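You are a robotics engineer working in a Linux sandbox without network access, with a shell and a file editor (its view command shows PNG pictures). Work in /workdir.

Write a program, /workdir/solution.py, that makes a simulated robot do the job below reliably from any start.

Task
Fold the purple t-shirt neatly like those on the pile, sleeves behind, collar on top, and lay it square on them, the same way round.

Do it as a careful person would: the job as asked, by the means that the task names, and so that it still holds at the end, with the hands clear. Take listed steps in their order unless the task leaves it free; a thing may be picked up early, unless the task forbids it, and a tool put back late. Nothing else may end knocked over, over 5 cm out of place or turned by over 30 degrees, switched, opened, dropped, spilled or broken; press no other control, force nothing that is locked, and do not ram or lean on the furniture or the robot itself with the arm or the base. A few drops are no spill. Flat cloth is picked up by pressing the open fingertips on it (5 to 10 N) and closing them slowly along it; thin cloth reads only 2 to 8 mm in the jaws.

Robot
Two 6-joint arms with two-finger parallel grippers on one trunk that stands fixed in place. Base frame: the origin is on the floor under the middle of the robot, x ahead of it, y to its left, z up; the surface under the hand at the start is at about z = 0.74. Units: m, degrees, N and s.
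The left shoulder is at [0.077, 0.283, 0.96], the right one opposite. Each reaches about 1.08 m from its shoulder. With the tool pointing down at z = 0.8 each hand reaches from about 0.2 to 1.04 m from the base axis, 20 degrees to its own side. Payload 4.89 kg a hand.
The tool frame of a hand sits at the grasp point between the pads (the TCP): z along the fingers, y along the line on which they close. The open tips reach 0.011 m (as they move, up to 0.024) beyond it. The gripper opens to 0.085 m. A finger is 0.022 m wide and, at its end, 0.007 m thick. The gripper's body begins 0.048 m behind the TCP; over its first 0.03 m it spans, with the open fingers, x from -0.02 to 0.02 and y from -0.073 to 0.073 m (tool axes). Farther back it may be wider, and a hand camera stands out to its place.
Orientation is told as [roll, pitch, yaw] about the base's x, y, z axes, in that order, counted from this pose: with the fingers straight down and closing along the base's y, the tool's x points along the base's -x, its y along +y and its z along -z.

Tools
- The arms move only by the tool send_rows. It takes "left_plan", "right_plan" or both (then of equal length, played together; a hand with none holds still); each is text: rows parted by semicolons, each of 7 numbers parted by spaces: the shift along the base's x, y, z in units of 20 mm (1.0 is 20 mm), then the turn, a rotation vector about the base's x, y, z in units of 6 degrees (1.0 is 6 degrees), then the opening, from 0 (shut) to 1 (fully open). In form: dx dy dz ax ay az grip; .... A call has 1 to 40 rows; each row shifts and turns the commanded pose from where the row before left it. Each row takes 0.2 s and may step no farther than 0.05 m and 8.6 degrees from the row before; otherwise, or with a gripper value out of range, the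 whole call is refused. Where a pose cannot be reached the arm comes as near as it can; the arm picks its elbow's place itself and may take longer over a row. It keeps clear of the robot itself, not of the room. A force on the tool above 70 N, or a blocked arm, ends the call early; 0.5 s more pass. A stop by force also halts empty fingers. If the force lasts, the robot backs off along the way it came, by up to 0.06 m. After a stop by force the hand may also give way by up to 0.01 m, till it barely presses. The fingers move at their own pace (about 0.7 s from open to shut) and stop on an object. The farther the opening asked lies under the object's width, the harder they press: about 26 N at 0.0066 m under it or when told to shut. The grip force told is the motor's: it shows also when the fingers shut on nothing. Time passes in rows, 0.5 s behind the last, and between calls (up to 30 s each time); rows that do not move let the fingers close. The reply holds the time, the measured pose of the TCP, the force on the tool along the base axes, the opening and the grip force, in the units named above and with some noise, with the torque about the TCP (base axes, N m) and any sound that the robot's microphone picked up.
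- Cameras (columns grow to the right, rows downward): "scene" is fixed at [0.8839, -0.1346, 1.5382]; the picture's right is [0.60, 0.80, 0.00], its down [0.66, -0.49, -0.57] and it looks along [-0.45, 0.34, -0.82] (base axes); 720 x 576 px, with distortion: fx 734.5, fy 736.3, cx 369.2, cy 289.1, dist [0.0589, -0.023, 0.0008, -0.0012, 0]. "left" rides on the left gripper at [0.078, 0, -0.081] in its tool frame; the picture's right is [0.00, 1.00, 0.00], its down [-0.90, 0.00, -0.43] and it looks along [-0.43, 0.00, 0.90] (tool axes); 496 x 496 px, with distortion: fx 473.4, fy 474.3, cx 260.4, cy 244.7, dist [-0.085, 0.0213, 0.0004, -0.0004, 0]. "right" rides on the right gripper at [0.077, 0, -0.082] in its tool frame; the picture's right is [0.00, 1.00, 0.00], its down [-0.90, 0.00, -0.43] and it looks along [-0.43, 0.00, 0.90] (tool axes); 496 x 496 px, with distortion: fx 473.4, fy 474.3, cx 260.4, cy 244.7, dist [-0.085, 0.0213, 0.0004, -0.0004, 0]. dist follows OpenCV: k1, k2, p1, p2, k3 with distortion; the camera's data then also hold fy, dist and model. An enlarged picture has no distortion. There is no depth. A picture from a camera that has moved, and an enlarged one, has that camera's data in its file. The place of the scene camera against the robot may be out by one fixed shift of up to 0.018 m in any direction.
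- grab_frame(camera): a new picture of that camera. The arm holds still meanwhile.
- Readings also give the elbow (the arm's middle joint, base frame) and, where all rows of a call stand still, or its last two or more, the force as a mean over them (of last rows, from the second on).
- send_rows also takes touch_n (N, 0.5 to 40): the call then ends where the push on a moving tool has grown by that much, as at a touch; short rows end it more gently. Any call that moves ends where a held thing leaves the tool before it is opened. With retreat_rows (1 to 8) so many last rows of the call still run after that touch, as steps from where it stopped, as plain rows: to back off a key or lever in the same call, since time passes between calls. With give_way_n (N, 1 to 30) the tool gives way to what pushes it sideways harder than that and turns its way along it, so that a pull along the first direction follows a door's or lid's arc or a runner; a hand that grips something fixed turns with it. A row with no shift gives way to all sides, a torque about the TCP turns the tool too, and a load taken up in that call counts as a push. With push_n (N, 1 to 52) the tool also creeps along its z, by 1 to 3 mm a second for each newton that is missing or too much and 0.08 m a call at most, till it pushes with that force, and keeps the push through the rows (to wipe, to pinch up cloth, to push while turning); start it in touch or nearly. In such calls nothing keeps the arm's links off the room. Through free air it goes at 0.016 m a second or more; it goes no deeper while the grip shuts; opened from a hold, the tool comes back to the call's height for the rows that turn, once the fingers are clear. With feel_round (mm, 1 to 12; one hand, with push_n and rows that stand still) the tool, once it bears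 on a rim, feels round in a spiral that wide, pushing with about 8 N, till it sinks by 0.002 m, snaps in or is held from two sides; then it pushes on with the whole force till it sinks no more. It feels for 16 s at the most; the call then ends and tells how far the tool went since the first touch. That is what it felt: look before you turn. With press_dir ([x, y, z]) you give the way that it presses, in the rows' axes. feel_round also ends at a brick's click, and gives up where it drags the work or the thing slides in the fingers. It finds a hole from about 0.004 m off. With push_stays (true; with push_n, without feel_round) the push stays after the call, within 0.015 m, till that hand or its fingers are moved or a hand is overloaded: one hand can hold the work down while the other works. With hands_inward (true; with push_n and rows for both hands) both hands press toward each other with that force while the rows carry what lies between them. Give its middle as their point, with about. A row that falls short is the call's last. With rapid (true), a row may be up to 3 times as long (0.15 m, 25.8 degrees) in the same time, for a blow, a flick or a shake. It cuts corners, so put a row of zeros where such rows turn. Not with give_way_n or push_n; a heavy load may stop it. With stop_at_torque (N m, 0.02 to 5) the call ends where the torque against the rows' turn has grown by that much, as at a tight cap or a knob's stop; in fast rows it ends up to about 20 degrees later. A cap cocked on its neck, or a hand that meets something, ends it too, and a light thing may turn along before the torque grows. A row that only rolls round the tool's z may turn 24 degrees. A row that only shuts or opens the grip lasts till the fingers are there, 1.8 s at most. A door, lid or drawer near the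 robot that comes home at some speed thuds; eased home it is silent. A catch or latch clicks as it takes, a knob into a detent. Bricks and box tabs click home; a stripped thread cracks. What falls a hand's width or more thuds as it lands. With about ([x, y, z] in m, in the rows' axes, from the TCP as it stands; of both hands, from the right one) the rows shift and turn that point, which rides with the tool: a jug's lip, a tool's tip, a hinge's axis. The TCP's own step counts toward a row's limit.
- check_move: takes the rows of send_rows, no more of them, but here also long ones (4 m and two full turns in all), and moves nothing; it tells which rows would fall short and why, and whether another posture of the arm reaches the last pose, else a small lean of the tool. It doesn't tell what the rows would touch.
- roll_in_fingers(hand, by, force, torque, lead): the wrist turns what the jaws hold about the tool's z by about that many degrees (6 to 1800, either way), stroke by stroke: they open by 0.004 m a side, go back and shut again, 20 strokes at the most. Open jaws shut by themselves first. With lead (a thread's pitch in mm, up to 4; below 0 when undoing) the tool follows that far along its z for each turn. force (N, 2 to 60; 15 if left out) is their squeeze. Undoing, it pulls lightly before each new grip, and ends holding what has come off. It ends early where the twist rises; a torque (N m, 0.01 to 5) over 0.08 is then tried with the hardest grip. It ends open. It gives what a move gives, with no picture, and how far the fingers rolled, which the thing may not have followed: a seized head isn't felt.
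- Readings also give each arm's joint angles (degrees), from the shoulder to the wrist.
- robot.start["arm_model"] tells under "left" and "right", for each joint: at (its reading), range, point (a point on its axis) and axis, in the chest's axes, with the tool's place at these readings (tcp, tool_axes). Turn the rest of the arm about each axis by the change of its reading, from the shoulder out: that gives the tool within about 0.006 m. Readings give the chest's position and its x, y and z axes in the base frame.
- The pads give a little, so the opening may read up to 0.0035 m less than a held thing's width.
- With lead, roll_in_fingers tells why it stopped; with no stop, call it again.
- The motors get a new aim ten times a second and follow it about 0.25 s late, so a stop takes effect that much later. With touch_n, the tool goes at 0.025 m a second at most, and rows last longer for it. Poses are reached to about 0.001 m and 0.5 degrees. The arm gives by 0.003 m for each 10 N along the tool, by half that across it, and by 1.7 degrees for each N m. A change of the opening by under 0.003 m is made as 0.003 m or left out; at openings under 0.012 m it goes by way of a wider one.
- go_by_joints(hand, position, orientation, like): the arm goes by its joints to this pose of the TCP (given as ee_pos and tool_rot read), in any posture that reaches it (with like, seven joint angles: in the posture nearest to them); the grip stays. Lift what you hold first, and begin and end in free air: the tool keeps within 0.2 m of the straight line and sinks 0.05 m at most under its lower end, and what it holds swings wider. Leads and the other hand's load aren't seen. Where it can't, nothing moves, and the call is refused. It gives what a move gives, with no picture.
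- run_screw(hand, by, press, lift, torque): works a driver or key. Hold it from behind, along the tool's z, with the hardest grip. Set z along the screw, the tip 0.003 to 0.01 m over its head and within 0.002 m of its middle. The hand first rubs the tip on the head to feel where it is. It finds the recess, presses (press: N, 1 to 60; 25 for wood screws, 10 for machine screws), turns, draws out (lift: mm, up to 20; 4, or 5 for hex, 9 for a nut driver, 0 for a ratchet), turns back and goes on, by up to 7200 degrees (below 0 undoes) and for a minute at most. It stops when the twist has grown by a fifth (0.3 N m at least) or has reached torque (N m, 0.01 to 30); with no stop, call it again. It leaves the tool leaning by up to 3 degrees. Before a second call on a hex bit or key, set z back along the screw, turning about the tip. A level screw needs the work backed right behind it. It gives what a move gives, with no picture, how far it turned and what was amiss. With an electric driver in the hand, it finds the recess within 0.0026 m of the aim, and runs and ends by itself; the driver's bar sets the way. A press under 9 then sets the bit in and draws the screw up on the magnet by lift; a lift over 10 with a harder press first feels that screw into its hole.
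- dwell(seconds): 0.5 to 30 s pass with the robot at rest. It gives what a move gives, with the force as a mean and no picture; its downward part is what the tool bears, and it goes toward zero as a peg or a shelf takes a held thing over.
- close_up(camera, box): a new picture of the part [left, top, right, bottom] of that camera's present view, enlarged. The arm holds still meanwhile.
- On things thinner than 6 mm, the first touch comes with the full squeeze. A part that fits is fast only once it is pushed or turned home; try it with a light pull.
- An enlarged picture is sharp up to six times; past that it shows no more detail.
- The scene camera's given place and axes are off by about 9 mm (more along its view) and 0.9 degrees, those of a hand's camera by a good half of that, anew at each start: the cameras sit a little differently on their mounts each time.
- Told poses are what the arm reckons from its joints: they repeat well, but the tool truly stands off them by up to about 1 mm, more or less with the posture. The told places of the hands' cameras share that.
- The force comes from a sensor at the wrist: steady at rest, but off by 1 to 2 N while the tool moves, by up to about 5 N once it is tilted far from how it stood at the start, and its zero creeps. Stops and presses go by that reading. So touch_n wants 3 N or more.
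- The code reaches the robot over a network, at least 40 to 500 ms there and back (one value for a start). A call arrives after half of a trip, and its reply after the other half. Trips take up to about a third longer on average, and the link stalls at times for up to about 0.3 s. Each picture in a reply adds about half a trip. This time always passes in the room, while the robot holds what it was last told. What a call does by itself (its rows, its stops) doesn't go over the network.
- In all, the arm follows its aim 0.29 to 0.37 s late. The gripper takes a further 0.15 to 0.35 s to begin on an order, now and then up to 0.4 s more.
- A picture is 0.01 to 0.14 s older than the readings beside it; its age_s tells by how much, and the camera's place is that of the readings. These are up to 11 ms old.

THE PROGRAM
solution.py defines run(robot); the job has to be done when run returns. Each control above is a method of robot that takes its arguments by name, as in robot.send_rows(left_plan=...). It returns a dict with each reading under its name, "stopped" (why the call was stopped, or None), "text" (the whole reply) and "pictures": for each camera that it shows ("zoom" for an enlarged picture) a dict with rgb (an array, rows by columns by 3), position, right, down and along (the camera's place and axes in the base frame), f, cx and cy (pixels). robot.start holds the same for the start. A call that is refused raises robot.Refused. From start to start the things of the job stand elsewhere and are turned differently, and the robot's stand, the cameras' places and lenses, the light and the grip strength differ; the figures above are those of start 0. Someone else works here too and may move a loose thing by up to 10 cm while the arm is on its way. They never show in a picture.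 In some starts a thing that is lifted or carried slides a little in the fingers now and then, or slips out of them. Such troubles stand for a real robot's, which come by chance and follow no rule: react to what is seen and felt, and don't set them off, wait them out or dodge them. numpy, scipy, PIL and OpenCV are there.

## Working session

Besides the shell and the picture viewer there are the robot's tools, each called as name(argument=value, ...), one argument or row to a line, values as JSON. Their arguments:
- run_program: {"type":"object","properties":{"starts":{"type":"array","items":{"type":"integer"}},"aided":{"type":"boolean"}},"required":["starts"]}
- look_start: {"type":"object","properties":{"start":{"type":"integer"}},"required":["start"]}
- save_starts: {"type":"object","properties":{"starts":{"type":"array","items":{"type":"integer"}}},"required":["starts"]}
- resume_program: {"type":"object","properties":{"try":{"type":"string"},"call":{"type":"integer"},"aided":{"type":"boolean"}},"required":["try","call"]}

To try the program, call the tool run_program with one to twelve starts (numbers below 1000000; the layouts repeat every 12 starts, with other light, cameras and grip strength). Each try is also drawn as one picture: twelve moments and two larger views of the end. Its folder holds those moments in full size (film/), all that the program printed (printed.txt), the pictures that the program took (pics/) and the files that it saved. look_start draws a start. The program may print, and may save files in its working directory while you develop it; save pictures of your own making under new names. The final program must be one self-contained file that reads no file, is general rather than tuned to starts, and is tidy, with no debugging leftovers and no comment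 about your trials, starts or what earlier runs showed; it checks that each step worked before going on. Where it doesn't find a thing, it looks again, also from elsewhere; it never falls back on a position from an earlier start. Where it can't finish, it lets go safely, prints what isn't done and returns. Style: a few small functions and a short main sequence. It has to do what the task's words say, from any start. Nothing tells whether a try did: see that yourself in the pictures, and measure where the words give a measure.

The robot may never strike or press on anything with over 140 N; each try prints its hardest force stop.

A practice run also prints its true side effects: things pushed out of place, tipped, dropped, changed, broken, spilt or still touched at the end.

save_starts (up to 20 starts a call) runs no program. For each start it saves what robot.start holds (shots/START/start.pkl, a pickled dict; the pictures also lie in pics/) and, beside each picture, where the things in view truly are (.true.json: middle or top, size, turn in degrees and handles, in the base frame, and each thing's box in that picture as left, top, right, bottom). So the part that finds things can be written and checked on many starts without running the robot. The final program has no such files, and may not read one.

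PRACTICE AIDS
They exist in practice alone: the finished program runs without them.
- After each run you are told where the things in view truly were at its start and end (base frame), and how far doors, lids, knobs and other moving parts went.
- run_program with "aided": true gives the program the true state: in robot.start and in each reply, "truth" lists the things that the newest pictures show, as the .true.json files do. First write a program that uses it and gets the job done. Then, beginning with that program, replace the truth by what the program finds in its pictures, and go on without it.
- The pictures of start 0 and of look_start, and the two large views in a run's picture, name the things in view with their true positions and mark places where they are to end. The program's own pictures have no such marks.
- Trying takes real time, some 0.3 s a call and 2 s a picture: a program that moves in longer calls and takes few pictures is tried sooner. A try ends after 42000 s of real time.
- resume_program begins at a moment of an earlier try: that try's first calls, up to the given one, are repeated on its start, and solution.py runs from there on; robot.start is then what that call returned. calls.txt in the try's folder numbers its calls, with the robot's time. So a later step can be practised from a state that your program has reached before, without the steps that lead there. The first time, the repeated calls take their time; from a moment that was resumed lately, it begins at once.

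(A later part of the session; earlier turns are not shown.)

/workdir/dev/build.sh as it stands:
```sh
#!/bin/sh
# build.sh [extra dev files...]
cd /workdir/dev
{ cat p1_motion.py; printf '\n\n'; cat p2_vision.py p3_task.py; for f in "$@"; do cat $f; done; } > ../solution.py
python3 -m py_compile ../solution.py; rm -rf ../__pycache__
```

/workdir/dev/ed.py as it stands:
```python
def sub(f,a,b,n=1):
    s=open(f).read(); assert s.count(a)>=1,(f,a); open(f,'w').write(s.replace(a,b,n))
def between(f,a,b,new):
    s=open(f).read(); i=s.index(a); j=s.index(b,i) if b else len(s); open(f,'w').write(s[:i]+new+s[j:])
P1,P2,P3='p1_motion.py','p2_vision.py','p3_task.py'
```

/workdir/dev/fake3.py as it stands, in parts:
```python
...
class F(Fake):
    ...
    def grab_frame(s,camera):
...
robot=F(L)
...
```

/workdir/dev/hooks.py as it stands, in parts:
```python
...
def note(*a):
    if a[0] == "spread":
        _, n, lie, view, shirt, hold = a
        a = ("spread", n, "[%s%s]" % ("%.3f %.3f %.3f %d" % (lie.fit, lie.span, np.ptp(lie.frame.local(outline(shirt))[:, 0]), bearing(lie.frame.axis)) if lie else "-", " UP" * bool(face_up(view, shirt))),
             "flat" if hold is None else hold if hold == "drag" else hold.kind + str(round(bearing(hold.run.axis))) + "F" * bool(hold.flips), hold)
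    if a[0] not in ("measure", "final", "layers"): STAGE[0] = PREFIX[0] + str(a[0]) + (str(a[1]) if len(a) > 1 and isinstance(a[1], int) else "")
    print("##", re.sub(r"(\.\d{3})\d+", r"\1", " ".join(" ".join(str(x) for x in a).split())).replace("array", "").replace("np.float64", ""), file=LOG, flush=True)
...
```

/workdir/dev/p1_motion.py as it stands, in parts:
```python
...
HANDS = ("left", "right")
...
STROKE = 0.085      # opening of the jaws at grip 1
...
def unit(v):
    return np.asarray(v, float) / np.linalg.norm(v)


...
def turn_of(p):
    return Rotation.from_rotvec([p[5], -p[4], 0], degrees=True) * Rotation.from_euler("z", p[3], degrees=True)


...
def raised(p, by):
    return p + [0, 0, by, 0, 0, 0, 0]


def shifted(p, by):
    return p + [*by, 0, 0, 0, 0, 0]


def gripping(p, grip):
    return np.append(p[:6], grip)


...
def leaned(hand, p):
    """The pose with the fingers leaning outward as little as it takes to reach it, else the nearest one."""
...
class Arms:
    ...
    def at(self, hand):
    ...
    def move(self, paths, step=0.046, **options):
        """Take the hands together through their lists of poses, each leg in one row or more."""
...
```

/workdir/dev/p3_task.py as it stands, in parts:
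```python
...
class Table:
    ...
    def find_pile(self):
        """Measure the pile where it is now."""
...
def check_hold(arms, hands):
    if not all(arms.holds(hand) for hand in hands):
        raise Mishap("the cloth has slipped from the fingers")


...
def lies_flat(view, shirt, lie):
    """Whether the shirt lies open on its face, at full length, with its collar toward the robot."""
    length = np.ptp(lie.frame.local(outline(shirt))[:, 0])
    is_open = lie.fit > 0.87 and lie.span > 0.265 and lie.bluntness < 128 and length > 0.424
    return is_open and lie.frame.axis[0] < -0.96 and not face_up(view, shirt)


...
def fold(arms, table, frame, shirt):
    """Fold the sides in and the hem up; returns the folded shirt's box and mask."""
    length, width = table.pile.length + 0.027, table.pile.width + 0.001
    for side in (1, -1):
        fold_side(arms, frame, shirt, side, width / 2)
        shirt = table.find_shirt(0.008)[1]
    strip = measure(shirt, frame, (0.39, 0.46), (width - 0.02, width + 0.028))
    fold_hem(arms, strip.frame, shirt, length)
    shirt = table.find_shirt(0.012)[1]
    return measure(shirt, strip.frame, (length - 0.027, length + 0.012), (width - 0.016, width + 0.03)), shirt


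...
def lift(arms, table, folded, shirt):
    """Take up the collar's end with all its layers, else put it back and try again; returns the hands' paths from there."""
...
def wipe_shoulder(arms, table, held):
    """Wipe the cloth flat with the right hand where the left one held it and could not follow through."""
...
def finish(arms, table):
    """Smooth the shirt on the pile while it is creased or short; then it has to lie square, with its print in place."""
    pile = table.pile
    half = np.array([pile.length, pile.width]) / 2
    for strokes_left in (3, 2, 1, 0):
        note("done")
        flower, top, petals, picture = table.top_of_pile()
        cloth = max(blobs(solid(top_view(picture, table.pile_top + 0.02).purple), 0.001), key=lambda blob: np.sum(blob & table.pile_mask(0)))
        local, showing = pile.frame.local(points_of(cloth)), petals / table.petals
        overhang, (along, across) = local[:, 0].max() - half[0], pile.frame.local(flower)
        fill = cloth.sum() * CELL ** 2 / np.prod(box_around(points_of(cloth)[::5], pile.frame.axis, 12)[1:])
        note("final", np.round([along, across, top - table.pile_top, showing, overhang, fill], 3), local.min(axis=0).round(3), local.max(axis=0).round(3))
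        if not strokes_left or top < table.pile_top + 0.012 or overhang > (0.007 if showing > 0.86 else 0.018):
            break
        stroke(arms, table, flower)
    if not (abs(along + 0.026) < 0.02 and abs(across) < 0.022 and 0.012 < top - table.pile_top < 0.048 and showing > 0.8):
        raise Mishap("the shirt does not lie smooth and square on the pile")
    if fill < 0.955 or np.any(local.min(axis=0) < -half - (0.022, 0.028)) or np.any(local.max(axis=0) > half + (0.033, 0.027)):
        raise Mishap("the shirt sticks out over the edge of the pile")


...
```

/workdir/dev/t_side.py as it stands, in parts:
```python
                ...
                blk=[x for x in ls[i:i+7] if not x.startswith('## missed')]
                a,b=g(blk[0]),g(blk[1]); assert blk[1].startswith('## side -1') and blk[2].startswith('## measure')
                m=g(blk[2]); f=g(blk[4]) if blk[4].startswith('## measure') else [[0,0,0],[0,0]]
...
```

```bash
cd /workdir/dev; cat var9.py; echo ------; cat hooks.py; echo ------; cat digest.sh; echo -----; cat t_end.py; echo -----; cat show.py; echo ----; ls ../
```

```text
TRIES, ROUNDS = 1, 5
_note = note
def note(*a):
    _note(*a)
    if a[0] in ("rewipe",): ARMS[0].robot.grab_frame(camera="scene")
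------


# ---- dev hooks
import re, os, json, time, traceback
K = int(os.getcwd().split("start")[-1]) if "start" in os.getcwd() else 0
LOG = open("log.txt", "a")
STAGE, PREFIX = ["init"], [""]
def note(*a):
    if a[0] == "spread":
        _, n, lie, view, shirt, hold = a
        a = ("spread", n, "[%s%s]" % ("%.3f %.3f %.3f %d" % (lie.fit, lie.span, np.ptp(lie.frame.local(outline(shirt))[:, 0]), bearing(lie.frame.axis)) if lie else "-", " UP" * bool(face_up(view, shirt))),
             "flat" if hold is None else hold if hold == "drag" else hold.kind + str(round(bearing(hold.run.axis))) + "F" * bool(hold.flips), hold)
    if a[0] not in ("measure", "final", "layers"): STAGE[0] = PREFIX[0] + str(a[0]) + (str(a[1]) if len(a) > 1 and isinstance(a[1], int) else "")
    print("##", re.sub(r"(\.\d{3})\d+", r"\1", " ".join(" ".join(str(x) for x in a).split())).replace("array", "").replace("np.float64", ""), file=LOG, flush=True)
class Spy:
    def __init__(s, robot):
        s.robot, s.start, s.n, s.t0, s.Refused = robot, robot.start, 0, time.time(), robot.Refused
        s.truth = None; s.st = dict(robot.start)
    def __getattr__(s, name):
        def call(**kw):
            r = getattr(s.robot, name)(**kw); s.n += 1
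            if name == "check_move":
                if "fall short" in r["text"]: print(f"[{s.n} check]", re.findall(r"\(row [^;]*", r["text"]), file=LOG, flush=True)
                return r
            s.st.update(r); st = s.st
            if name == "grab_frame":
                cam = kw["camera"]; pic = r["pictures"][cam]; tag = f"v{s.n:03d}_{STAGE[0]}_{cam}"
                t = [t for t in (r.get("truth") or []) if t.get("name") == "purple t-shirt"]
                extra = {"truth": r.get("truth")}
                if cam != "scene":
                    extra.update(hand_pose=ARMS[0].at(cam).tolist(), width=st[cam + "_gripper_width"], error=CAMS[0].error[cam].tolist())
                cv2.imwrite(tag + ".png", pic["rgb"][:, :, ::-1])
                json.dump({**{k: (v.tolist() if hasattr(v, "tolist") else v) for k, v in pic.items() if k != "rgb"}, **extra}, open(tag + ".json", "w"))
                print(f"[{s.n} {tag}]", t and {k: t[0].get(k) for k in ("own_corners", "neck", "lies_open", "top_z")}, file=LOG, flush=True)
            else:
                n = len((kw.get("left_plan") or kw.get("right_plan") or "").split(";"))
                print(f"[{s.n} {name[:4]}{n} t={st['clock']} real={time.time()-s.t0:.0f}]", *[f"{h[0]}: {np.round(st[h+'_ee_pos'],3).tolist()} {np.round(st[h+'_tool_rot']).astype(int).tolist()} F={st[h+'_wrist_force']} w={st[h+'_gripper_width']}" for h in HANDS if h + "_plan" in kw], r.get("stopped") or "", file=LOG, flush=True)
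            return r
        return call
ARMS, CAMS, TABLES = [], [], []
_t = Table.__init__
def _ti(self, c): TABLES.append(self); _t(self, c)
Table.__init__ = _ti
_a, _c, _run = Arms.__init__, Cameras.__init__, run
def _ai(self, robot): _a(self, robot); ARMS.append(self)
def _ci(self, arms): _c(self, arms); CAMS.append(self)
Arms.__init__, Cameras.__init__ = _ai, _ci
def run(robot):
    try:
        _run(Spy(robot))
    except Exception:
        traceback.print_exc(file=LOG); LOG.flush(); print(traceback.format_exc()[-300:])
------
#!/bin/sh
for d in $(ls -d /workdir/runs/$1_start* | sort -V); do echo "== ${d##*start}"; grep "^##" $d/log.txt | grep -v "## table\|## side\|## hem\|## lift\|## over\|## done\|## extra" | sed -E 's/Hold\(.*//; s/\{.*//; s/## //' | python3 -c "
import sys,re
print(re.sub(r' +',' ',re.sub(r'-?\d\.\d+e[-+]\d+',lambda m:'%.3f'%float(m[0]),';'.join(l.strip() for l in sys.stdin))).replace('0.','.'))"; done
-----
"""t_end.py RUNS [first]: last (or first) top view of each pass with truth"""
exec(open('/workdir/dev/t_vis.py').read()); import re
ims=[]; R=[]
for d in [d for r in sys.argv[1].split(',') for d in sorted(glob.glob(f'/workdir/runs/{r}_start*'))]:
    k=d[-3:]; L=open(d+'/log.txt').read()
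    n=[float(x) for x in re.findall(r'-?\d+\.\d*',[l for l in L.split('\n') if l.startswith('## table')][0])]
    T=max((t for f in glob.glob(d+'/v0??_init_*.json') for t in (json.load(open(f)).get('truth') or []) if t['name']=='folded purple t-shirt'),key=lambda t:t['centre'][2]); F=Frame(np.array(T['centre'][:2]),heading(T['yaw']+90))
    for st in ('done','rdone'):
        fs=sorted(glob.glob(d+f'/v???_{st}_right.png'))
        if not fs: continue
        f=fs[1 if len(sys.argv)>2 else -1]; P=load(f[:-4]); B=[t for t in P['truth'] if t['name']=='purple t-shirt'][0]
        cb=F.local(np.array(B['corners'])[:,:2])*1000; cb=cb[np.argsort(cb[:,0])]; near=cb[:2][np.argsort(cb[:2,1])]; far=cb[2:][np.argsort(cb[2:,1])]
        r=[*F.local(B['neck'][:2])*1000,B['neck'][2]*1000-782,*F.local(np.array(B['own_corners'])[:2,:2])[:,0]*1000,*near.ravel(),*far.ravel(),*F.local(B['centre'][:2])*1000,B['top_z']*1000-782,len(fs)/2-1]; R.append(r)
        print(k,st[0],'neck %3d %3d z%2d hem %3d %3d | near %4d %4d, %4d %3d far %3d %4d, %3d %3d | mid %3d %3d h %d strokes %d'%tuple(np.round(r)))
        v=top_view(P,0.80); g=np.stack(np.meshgrid(np.arange(0.15,-0.14,-0.0005),np.arange(0.13,-0.13,-0.0005),indexing='ij'),-1)
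        c=np.float32((F.world(g)-ORIGIN)/CELL); im=cv2.remap(v.rgb,c[...,1],c[...,0],cv2.INTER_CUBIC)
        im=np.uint8(np.clip(np.float32(im)*(125/np.median(im[200:440,160:400].mean(2))),0,255))
        cv2.rectangle(im,(260-189,300-229),(260+189,300+229),(255,0,0),2); cv2.putText(im,k+' '+st,(4,30),0,1,(255,0,0),2); ims.append(im)
print(np.mean(R,0).round().astype(int).tolist())
sheet(ims,6,0.5)
-----
"""show.py RUN stages(comma) starts(comma or all) size scale [cols]: top views (robot's view, far = up) of the first survey picture(s) per stage"""
exec(open('/workdir/dev/t_vis.py').read())
import re
run,stages,starts,size,scale=sys.argv[1],sys.argv[2].split(','),sys.argv[3],int(sys.argv[4]),float(sys.argv[5])
dirs=sorted(glob.glob(f'/workdir/runs/{run}_start*'),key=lambda d:int(d.split('start')[-1]))
if starts!='all': dirs=[d for d in dirs if d.split('start')[-1] in starts.split(',')]
ims=[]
for d in dirs:
    for st in stages:
        if st=='flat': st=sorted(re.sub(r'.*v\d+_(.*)_\w+\.png',r'\1',f) for f in glob.glob(d+'/v*_spread?_*.png'))[-1]
        fs=sorted(glob.glob(d+f'/v???_{st}_left.png')+glob.glob(d+f'/v???_{st}_right.png'))
        if not fs:
            if len(stages)>1: ims.append(np.zeros((size,size,3),np.uint8))
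            continue
        P=[load(f[:-4]) for f in fs]; v=mosaic(P[:1] if st.startswith('done') else P[:2],0.795 if st.startswith('done') else 0.748)
        T=[t for t in (P[0].get('truth') or []) if t['name']=='purple t-shirt'] if not isinstance(P[0].get('truth'),np.ndarray) else []
        B=blobs(solid(v.purple),0.008)
        if not B: ims.append(np.zeros((size,size,3),np.uint8)); continue
        c=P[0]['position'][:2]+P[0]['along'][:2]*(P[0]['position'][2]-0.74)/-P[0]['along'][2]
        sh=min(B,key=lambda b:np.linalg.norm(points_of(b).mean(0)-c))
        im=np.uint8(np.clip(np.float32(v.rgb)*(125/np.median(v.rgb[sh].mean(1))),0,255))
        im=crop(im,sh,size)[::-1,::-1].copy()
        cv2.putText(im,d.split('start')[-1]+' '+st,(4,int(16/scale)),0,0.5/scale,(255,0,0),max(1,int(1.5/scale)))
        ims.append(im)
sheet(ims,int(sys.argv[6]) if len(sys.argv)>6 else len(stages),scale)
----
dev
pics
runs
shots
solution.py
start0
```

```bash
cd /workdir/dev; cp p1_motion.py p1_v10.py; cp p2_vision.py p2_v10.py; cp p3_task.py p3_v10.py; python3 - <<'E'
from ed import *
sub(P3,"overhang > (0.007 if showing > 0.86 else 0.018)","overhang > (0.005 if showing > 0.86 else 0.011)")
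sub(P3,"(width - 0.02, width + 0.028))","(width - 0.02, width + 0.022))")
sub(P3,"(width - 0.016, width + 0.03)), shirt","(width - 0.016, width + 0.022)), shirt")
sub(P3,"lie.span > 0.265","lie.span > 0.268")
E
for r in 029 031 032; do grep -h "## measure" ../runs/${r}_start*/log.txt | awk '{print}' | sed 's/## measure//' | tr '\n' ';' ; echo; done; grep -n -A22 "## over" ../runs/032_start305/log.txt | cut -c1-330
```

```text
 [ 0.415 0.18 0.994 178.037] [ 0.216 -0.002]; [ 0.239 0.181 0.987 178.537] [ 0.125 -0.001]; [ 4.230e-01 1.770e-01 9.940e-01 -1.797e+02] [0.218 0.006]; [ 0.232 0.181 0.985 172.231] [0.121 0.006]; [4.240e-01 1.720e-01 9.970e-01 1.774e+02] [ 0.218 -0.001]; [ 0.233 0.178 0.978 174.466] [0.12 0.002]; [ 4.230e-01 1.770e-01 1.005e+00 -1.788e+02] [0.22 0.013]; [ 0.229 0.18 0.991 -177.876] [0.12 0.011]; [ 0.43 0.188 0.978 -177.743] [0.221 0.004]; [ 0.235 0.193 0.978 175.257] [0.121 0.003]; [ 4.310e-01 1.750e-01 9.960e-01 -1.795e+02] [0.222 0.005]; [ 0.227 0.181 0.968 172.969] [0.118 0.001]; [ 0.42 0.179 0.989 -178.818] [0.218 0.002]; [ 0.239 0.182 0.992 -178.818] [0.125 0.004]; [ 0.43 0.181 0.983 -178.198] [0.22 0.008]; [ 0.229 0.185 0.98 170.802] [0.118 0.007]; [4.240e-01 1.780e-01 9.860e-01 1.798e+02] [0.218 0.008]; [ 0.229 0.181 0.984 -179.654] [0.118 0.005];
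 [4.210e-01 1.720e-01 1.007e+00 1.778e+02] [0.219 0.002]; [2.220e-01 1.770e-01 9.780e-01 1.783e+02] [0.115 0.005]; [ 4.240e-01 1.680e-01 9.960e-01 -1.784e+02] [0.217 0.002]; [ 0.212 0.177 0.981 171.515] [0.109 0.005]; [ 4.260e-01 1.770e-01 9.930e-01 -1.774e+02] [0.22 0.005]; [ 0.221 0.183 0.989 175.004] [0.115 0.005]; [4.300e-01 1.750e-01 9.930e-01 1.783e+02] [0.221 0.007]; [2.160e-01 1.780e-01 9.850e-01 1.783e+02] [0.112 0.01 ]; [ 0.42 0.185 0.97 178.528] [ 0.217 -0.006]; [ 0.226 0.186 0.982 178.028] [ 0.118 -0.004]; [ 0.423 0.178 0.999 177.673] [0.219 0. ]; [ 0.224 0.183 0.982 177.173] [0.117 0.003]; [ 4.170e-01 1.750e-01 9.950e-01 -1.769e+02] [0.217 0.005]; [ 0.228 0.176 0.984 -175.448] [0.118 0.006]; [ 0.424 0.188 0.983 -177.651] [0.202 0.008]; [ 0.224 0.195 0.967 -179.151] [0.1 0.01]; [ 0.429 0.178 0.981 -176.833] [0.22 0.002]; [ 0.223 0.181 0.977 -178.333] [0.116 0.004]; [ 0.431 0.181 0.993 -176.271] [0.221 0.006]; [ 0.226 0.187 0.982 -179.771] [0.117 0.007];
 [ 0.421 0.181 0.989 -176.146] [0.216 0.011]; [ 0.232 0.186 0.98 177.854] [0.12 0.008]; [ 0.416 0.184 0.992 175.046] [0.217 0.01 ]; [ 0.227 0.187 0.979 172.046] [0.12 0.014]; [ 0.424 0.187 0.981 -174.805] [0.218 0.005]; [ 0.227 0.208 0.958 176.195] [0.1 0.009]; [ 0.424 0.178 0.991 177.276] [0.222 0.012]; [ 0.228 0.184 0.996 169.276] [0.122 0.009]; [ 0.422 0.18 0.998 -176.646] [0.218 0.007]; [ 0.231 0.183 0.984 -178.646] [0.12 0.007]; [ 0.424 0.18 1.006 -177.685] [0.221 0.002]; [ 0.229 0.184 1. -176.185] [ 0.121 -0. ]; [4.180e-01 1.760e-01 9.800e-01 1.773e+02] [ 0.216 -0.005]; [ 0.236 0.181 0.991 177.82 ] [ 0.122 -0.003]; [4.230e-01 1.670e-01 1.000e+00 1.771e+02] [0.219 0.008]; [2.310e-01 1.700e-01 9.850e-01 1.781e+02] [0.121 0.004]; [ 0.423 0.186 0.976 179.607] [0.219 0.012]; [ 0.229 0.188 0.984 179.107] [0.12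 0.012]; [4.210e-01 1.740e-01 1.006e+00 1.765e+02] [ 0.22 -0.006]; [ 0.226 0.176 0.999 174.569] [ 0.12 -0.004]; [ 0.428 0.186 0.991 179.196] [0.221 0.007]; [ 0.236 0.192 0.98 178.196] [0.122 0.007]; [ 0.43 0.179 0.995 -178.995] [ 0.221 -0.014]; [ 0.232 0.183 0.987 -179.495] [ 0.12 -0.011]; [ 0.417 0.181 0.975 179.71 ] [ 0.215 -0.008]; [ 0.231 0.183 0.982 -179.29 ] [ 0.119 -0.005]; [ 4.260e-01 1.710e-01 1.007e+00 -1.776e+02] [ 0.222 -0.01 ]; [ 2.250e-01 1.740e-01 9.880e-01 -1.771e+02] [ 0.119 -0.003]; [ 0.426 0.181 1.001 -179.95 ] [ 0.221 -0.001]; [ 0.228 0.183 0.987 -179.45 ] [0.119 0.001]; [ 0.425 0.178 0.991 -173.981] [ 0.221 -0.002]; [ 0.233 0.178 0.986 -175.481] [0.123 0.004]; [ 0.422 0.182 0.989 -175.564] [0.219 0.01 ]; [ 0.227 0.185 0.98 -174.564] [0.119 0.008]; [ 0.43 0.205 0.944 -174.796] [0.207 0.004]; [ 0.229 0.217 0.925 -176.296] [0.104 0.007]; [ 0.428 0.189 0.976 -178.818] [0.222 0.004]; [ 0.224 0.196 0.981 176.682] [0.117 0.007]; [ 0.428 0.177 1.003 -176.627] [0.221 0.006]; [ 0.223 0.178 0.997 -176.627] [0.117 0.006]; [ 4.220e-01 1.750e-01 1.001e+00 -1.769e+02] [ 0.219 -0. ]; [ 0.228 0.178 0.994 176.508] [0.119 0.001]; [ 0.431 0.205 0.965 -178.848] [0.205 0.012]; [ 0.231 0.218 0.946 -179.848] [0.113 0.027]; [4.230e-01 1.770e-01 1.010e+00 1.783e+02] [0.22 0.001]; [ 0.228 0.182 0.988 177.896] [0.121 0.003]; [ 0.429 0.195 0.974 -175.278] [ 0.22 -0.002]; [ 4.210e-01 1.720e-01 1.000e+00 -1.778e+02] [0.22 0.002]; [ 2.270e-01 1.740e-01 9.890e-01 -1.743e+02] [0.12 0.005];
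107:## over
108-[99 send13 t=207.7 real=3077] l: [0.547, -0.509, 0.821] [-14, 47, 74] F=[-1.5, -2.6, 2.6] w=0.0064 r: [0.532, -0.68, 0.828] [0, 0, 80] F=[-0.4, 3.6, 0.6] w=0.0084 
109-[100 send14 t=211.4 real=3194] l: [0.614, -0.484, 0.855] [-34, 57, 61] F=[-0.3, 0.0, 0.9] w=0.0552 r: [0.623, -0.698, 0.868] [0, 0, 80] F=[0.0, 1.4, 0.0] w=0.0552 
110-[101 send3 t=212.9 real=3198] l: [0.614, -0.484, 0.975] [-34, 57, 61] F=[-0.4, -0.1, 0.9] w=0.0552 r: [0.623, -0.697, 0.989] [0, 0, 80] F=[0.6, 0.5, -0.1] w=0.0552 
111-## rewipe
112-[102 send21 t=217.9 real=3211] l: [0.42, 0.42, 1.153] [0, 0, 0] F=[0.6, -0.2, 0.5] w=0.0845 
113-[103 send7 t=220.2 real=3216] r: [0.515, -0.521, 0.876] [0, 0, 80] F=[0.0, 0.9, 0.1] w=0.0167 
114-[104 send11 t=223.3 real=3257] r: [0.633, -0.543, 0.887] [0, 0, 80] F=[-0.1, 0.1, -1.0] w=0.0167 
115-## done
116-[105 send10 t=226.4 real=3265] l: [0.42, 0.42, 1.154] [0, 0, 0] F=[1.0, -0.3, 0.3] w=0.0845 r: [0.366, -0.597, 1.109] [0, -1, 0] F=[0.9, 1.0, 0.1] w=0.0851 
117-[106 v106_done_right] {'own_corners': [[0.581, -0.574, 0.788], [0.569, -0.63, 0.792], [0.489, -0.609, 0.794], [0.529, -0.63, 0.791]], 'neck': [0.607, -0.604, 0.783], 'lies_open': 0.28, 'top_z': 0.816}
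118-[107 send4 t=228.6 real=3271] l: [0.42, 0.42, 1.154] [0, 0, 0] F=[0.4, -0.3, 0.1] w=0.0845 r: [0.528, -0.596, 1.085] [0, 23, 0] F=[0.0, 0.7, 0.1] w=0.0851 
119-[108 v108_done_right] {'own_corners': [[0.581, -0.574, 0.788], [0.569, -0.63, 0.792], [0.489, -0.609, 0.794], [0.529, -0.63, 0.791]], 'neck': [0.607, -0.604, 0.783], 'lies_open': 0.28, 'top_z': 0.816}
120-## final [-0.022 0.012 0.032 0.893 0.005 0.988] [-0.117 -0.098] [0.111 0.105]
121-[109 send7 t=231.6 real=3293] r: [0.537, -0.589, 0.814] [0, 0, -10] F=[0.5, -0.3, -0.4] w=0.0851 
122-[110 send16 t=235.7 real=3471] r: [0.553, -0.592, 0.803] [0, 0, -10] F=[-1.3, 1.4, 2.2] w=0.0851 
123-[111 send2 t=236.9 real=3531] r: [0.553, -0.592, 0.882] [0, 0, -10] F=[0.2, 0.9, 0.7] w=0.0851 
124-## done
125-[112 send7 t=239.2 real=3537] l: [0.421, 0.42, 1.154] [0, 0, 0] F=[0.6, -0.4, 0.1] w=0.0845 r: [0.367, -0.597, 1.109] [0, -1, 0] F=[0.3, 0.6, -0.3] w=0.0851 
126-[113 v113_done_right] {'own_corners': [[0.581, -0.574, 0.788], [0.57, -0.63, 0.792], [0.491, -0.609, 0.794], [0.53, -0.63, 0.79]], 'neck': [0.609, -0.604, 0.783], 'lies_open': 0.28, 'top_z': 0.818}
127-[114 send4 t=241.4 real=3543] l: [0.42, 0.42, 1.154] [0, 0, 0] F=[0.3, 0.0, 0.7] w=0.0845 r: [0.528, -0.596, 1.086] [0, 23, 0] F=[0.4, 0.2, 0.1] w=0.0851 
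128-[115 v115_done_right] {'own_corners': [[0.581, -0.574, 0.788], [0.57, -0.63, 0.792], [0.491, -0.609, 0.794], [0.53, -0.63, 0.79]], 'neck': [0.609, -0.604, 0.783], 'lies_open': 0.28, 'top_z': 0.818}
129-## final [-0.015 0.012 0.031 0.899 0.01 0.98 ] [-0.113 -0.097] [0.116 0.105]
--
225:## over
226-[201 send13 t=456.2 real=7690] l: [0.548, -0.513, 0.82] [-18, 51, 70] F=[-1.7, -2.6, 3.3] w=0.0073 r: [0.531, -0.675, 0.828] [0, 0, 79] F=[-0.6, 4.0, 1.0] w=0.0064 
227-[202 send14 t=460.0 real=7819] l: [0.611, -0.482, 0.856] [-33, 58, 60] F=[-0.2, -0.2, 0.9] w=0.0557 r: [0.622, -0.694, 0.869] [0, 0, 79] F=[-0.2, 0.7, -0.8] w=0.0557 
228-[203 send3 t=461.6 real=7823] l: [0.611, -0.482, 0.976] [-33, 58, 60] F=[0.0, -0.1, 0.7] w=0.0557 r: [0.622, -0.694, 0.989] [0, 0, 79] F=[0.3, 0.9, -0.5] w=0.0557 
229-## rewipe
230-[204 send21 t=466.7 real=7834] l: [0.42, 0.42, 1.154] [0, 0, 0] F=[0.6, -0.1, 0.2] w=0.084 
231-[205 send7 t=469.0 real=7839] r: [0.515, -0.526, 0.877] [0, 0, 79] F=[-0.1, 1.1, -0.4] w=0.0172 
232-[206 send11 t=472.0 real=7881] r: [0.633, -0.548, 0.886] [0, 0, 79] F=[0.1, 0.7, -0.1] w=0.0172 
233-## done
234-[207 send10 t=474.9 real=7888] l: [0.42, 0.42, 1.154] [0, 0, 0] F=[0.9, 0.0, 0.0] w=0.084 r: [0.365, -0.596, 1.109] [0, -1, 0] F=[0.7, 1.6, -0.8] w=0.0847 
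235-[208 v208_rdone_right] {'own_corners': [[0.58, -0.576, 0.802], [0.564, -0.624, 0.787], [0.545, -0.549, 0.799], [0.496, -0.549, 0.791]], 'neck': [0.612, -0.573, 0.791], 'lies_open': 0.25, 'top_z': 0.825}
236-[209 send4 t=477.9 real=7896] l: [0.42, 0.42, 1.154] [0, 0, 0] F=[0.7, 0.3, 0.2] w=0.084 r: [0.527, -0.596, 1.086] [0, 23, 0] F=[0.1, 1.3, -0.3] w=0.0847 
237-[210 v210_rdone_right] {'own_corners': [[0.58, -0.576, 0.802], [0.564, -0.624, 0.787], [0.545, -0.549, 0.799], [0.496, -0.549, 0.791]], 'neck': [0.612, -0.573, 0.791], 'lies_open': 0.25, 'top_z': 0.825}
238-## final [-0.037 0.002 0.035 0.828 0.003 0.985] [-0.114 -0.092] [0.109 0.107]
239-[211 send7 t=480.9 real=7914] r: [0.52, -0.596, 0.815] [0, 0, -11] F=[1.0, 1.1, 0.6] w=0.0847 
240-[212 send16 t=485.0 real=8092] r: [0.536, -0.6, 0.802] [0, 0, -11] F=[-2.3, 1.2, 3.6] w=0.0851 
241-[213 send2 t=487.2 real=8148] r: [0.537, -0.6, 0.882] [0, 0, -11] F=[0.4, 0.8, -0.3] w=0.0847 
242-## done
243-[214 send7 t=489.5 real=8154] l: [0.42, 0.419, 1.154] [0, 0, 0] F=[0.5, -0.3, -0.1] w=0.084 r: [0.366, -0.596, 1.109] [0, -1, 0] F=[0.4, 1.2, -0.5] w=0.0847 
244-[215 v215_rdone_right] {'own_corners': [[0.586, -0.578, 0.802], [0.566, -0.624, 0.787], [0.554, -0.553, 0.796], [0.498, -0.549, 0.791]], 'neck': [0.619, -0.575, 0.788], 'lies_open': 0.26, 'top_z': 0.824}
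245-[216 send4 t=492.4 real=8162] l: [0.42, 0.42, 1.154] [0, 0, 0] F=[0.0, -0.2, 0.0] w=0.084 r: [0.527, -0.596, 1.086] [0, 23, 0] F=[0.7, 1.9, 0.2] w=0.0847 
246-[217 v217_rdone_right] {'own_corners': [[0.586, -0.578, 0.802], [0.566, -0.624, 0.787], [0.554, -0.553, 0.796], [0.498, -0.549, 0.791]], 'neck': [0.619, -0.575, 0.788], 'lies_open': 0.26, 'top_z': 0.824}
247-## final [-0.027 0.002 0.035 0.842 0.01 0.987] [-0.111 -0.092] [0.116 0.106]
```

```bash
cd /workdir/dev; cat > var11.py <<'E'

TRIES, ROUNDS = 1, 6
VARIANT = (K // 12) % 3


def sag(p):
    return abs(turn_of(p).as_matrix()[2, :2]) @ (0.011, p[6] * STROKE / 2)


def let_go_thick(arms, wipes):
    check_hold(arms, wipes)
    paths = {}
    for hand, wipe in wipes.items():
        opened = [shifted(gripping(arms.at(hand), 0.65), shift * unit(wipe)) for shift in (0.023, 0.023)]
        path = opened + [raised(shifted(opened[-1], wipe), z) for z in (0, 0.02, 0.04)]
        paths[hand] = [raised(p, sag(leaned(hand, p))) for p in path]
    arms.move(paths, 0.022)
    with suppress(Mishap):
        arms.move({hand: [raised(arms.at(hand), 0.12)] for hand in wipes})


def stack(arms, table, folded, shirt):
    table.find_pile()
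    paths, axis = lift(arms, table, folded, shirt), table.pile.frame.axis
    table.loaded = True
    arms.move({hand: path[:3] for hand, path in paths.items()})
    check_hold(arms, HANDS)
    note("over")
    arms.move({hand: path[3:] for hand, path in paths.items()}, 0.025)
    note("held", "variant", VARIANT)
    arms.robot.grab_frame(camera="scene")
    if VARIANT == 0:
        let_go_thick(arms, dict.fromkeys(HANDS, 0.07 * axis))
    elif VARIANT == 1:
        let_go_thick(arms, {"left": 0.012 * axis, "right": 0.07 * axis})
    else:
        let_go_thick(arms, {"left": 0.07 * axis})
        let_go_thick(arms, {"right": 0.07 * axis})
    note("rewipe")
    arms.robot.grab_frame(camera="scene")
    wipe_shoulder(arms, table, paths["left"][-1])
E
./build.sh hooks.py var11.py; cat fake3.py | head -60; python3 fake3.py 5 2>&1 | tail -25 | cut -c1-260
```

```text
"""python3 fake2.py LAYOUT : runs solution.py against a flat-textured fake world"""
import sys, os, pickle, glob, json, numpy as np, cv2
os.chdir('/workdir/dev')
exec(open('t_vis.py').read())
from fake import Fake
L=int(sys.argv[1]); s_=144 if L==0 else L
d=f'/workdir/runs/005_start{s_}/'; E=pickle.load(open(d+'E.pkl','rb'))
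g=lambda n,h: corrected(load(glob.glob(d+f'v*{n}.png')[0][:-4]),E[h])
vp=top_view(g('pile0','right'),0.772); pile,_=read_folded(solid(vp.purple),next(chests(vp,solid(vp.purple)))); pm=solid(vp.purple)&grown(filled(pile.outline()),0.01)
vh=top_view(g('calleft0','left'),0.755); hm=blobs(solid(vh.purple&~grown(pm,0.012)),0.01)[0]
m=mosaic([g('survL','left'),g('survR','right')],TABLE); hc=points_of(hm).mean(0)
near=hc[0]-table_edge(m,hc,(-1,0)); left=hc[1]+table_edge(m,hc,(0,1))
if L==8: near=0.23
bg=np.full((*MAP_SHAPE,3),50,np.uint8); bg[filled([(near,left),(near+0.7,left),(near+0.7,left-1.22),(near,left-1.22)])]=(190,185,165)
def shot(f):
    v=top_view(load(f),0.745); return v.rgb,blobs(solid(v.purple),0.01)[0]
F1=shot('/workdir/runs/004_start12/v010_flat1'); F2=shot('/workdir/runs/004_start12/v019_flat2')
def place(F,rot,src,dst):
    M=cv2.getRotationMatrix2D(tuple(float(v) for v in cells(src)[::-1]),0,1); c,s_=np.cos(np.radians(rot)),np.sin(np.radians(rot))
    R=np.array([[c,s_],[-s_,c]]); a=cells(src)[::-1]; b=cells(dst)[::-1]; M=np.column_stack([R,b-R@a])
    return cv2.warpAffine(F[0],M,MAP_SHAPE[::-1]),cv2.warpAffine(np.uint8(F[1]),M,MAP_SHAPE[::-1])>0
def state(n):
    if n==0: return vh.rgb,hm
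    site=ns['TABLES'][0].site()
    if n==1: return place(G1,58,S177,site-(0.435,0.19))
    if n<6: return place(G[n-2],180,(0.403,0.21),site)
    return G1[0],G1[1]&False
def shot2(f):
    v=top_view(load(glob.glob('/workdir/runs/008_start177/v*_'+f+'_left.png')[0][:-4]),0.745); return v.rgb,max(blobs(solid(v.purple),0.01),key=lambda b:points_of(b)[:,1].mean())
S177=(0.395,0.221); G1=shot2('spread0'); G=[shot2(f) for f in('spread1','side-1','side1','hem')]
STATES=[0]*7
class F(Fake):
    stage=0; held=False
    def send_rows(s,**kw):
        r=Fake.send_rows(s,**kw)
        for h in HANDS[1:]:
            if h+'_plan' in kw:
                gr=float(kw[h+'_plan'].split()[-1])
                if gr==0: s.held=True
                elif s.held: s.held=False; s.stage=min(s.stage+(not ns['STAGE'][0].startswith('slee')),len(STATES)-1)
        return r
    def check_move(s,**kw):
        for p in kw.values():
            R=np.array([[float(x) for x in r.split()] for r in p.split(';')]); assert len(R)<=40
            tot=np.linalg.norm(R[:,:3],axis=1).sum()*0.02; turn=np.linalg.norm(R[:,3:6],axis=1).sum()*6
            if tot>3 or turn>500: print('check totals',tot,turn)
        return {'text':'every row is in reach'}
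    def grab_frame(s,camera):
        pic=dict(s.start['pictures'][camera])
        if camera=='scene': return dict(s.st,pictures={camera:pic})
        R=Rotation.from_euler('xyz',s.st[camera+'_tool_rot'],degrees=True)
        pic.update(position=np.array(s.st[camera+'_ee_pos'])+R.apply((-0.078,0,0.081)),right=R.apply((0,1.,0)),down=R.apply((0.9025,0,0.4307)),along=R.apply((0.4307,0,-0.9025)))
        uv=np.float32(np.stack(np.meshgrid(np.arange(496),np.arange(496)),-1)).reshape(-1,1,2)
        ray=np.column_stack([cv2.undistortPoints(uv,*lens(pic))[:,0],np.ones(496*496)])@axes(pic)
        def samp(im,z,shift=(0,0)):
            P=pic['position'][:2]+ray[:,:2]*((z-pic['position'][2])/ray[:,2:])-shift; c=np.float32((P-ORIGIN)/CELL).reshape(496,496,2)
            return cv2.remap(im,c[...,1],c[...,0],cv2.INTER_LINEAR)
        rgb=samp(bg,TABLE); im,mask=state(s.stage)
        shift=(0,0)
        for im,mask,z,sh in ((im,mask,0.75,shift),(vp.rgb,pm,0.774,(0,0))):
## stack (26, 0) {'left': Grasp(pose=([ 4.524e-01, 6.520e-02, 7.642e-01, 9.037e+01, 2.621e+01, -3.278e+01, 9.817e-01]), sweep=([ 0.033, 0.000, -0.018])), 'right': Grasp(pose=([ 4.485e-01, -8.798e-02, 
## lift
## over
## held variant 0
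## rewipe
## done
## final [-0.028 0. -0. 1. -0. 0.997] [-0.104 -0.087] [0.106 0.088]
## mishap the shirt does not lie smooth and square on the pile
[114 send2 t=197.5 real=11] r: [0.42, -0
Not done: the shirt does not lie neatly folded on the pile (the shirt does not lie smooth and square on the pile).
```

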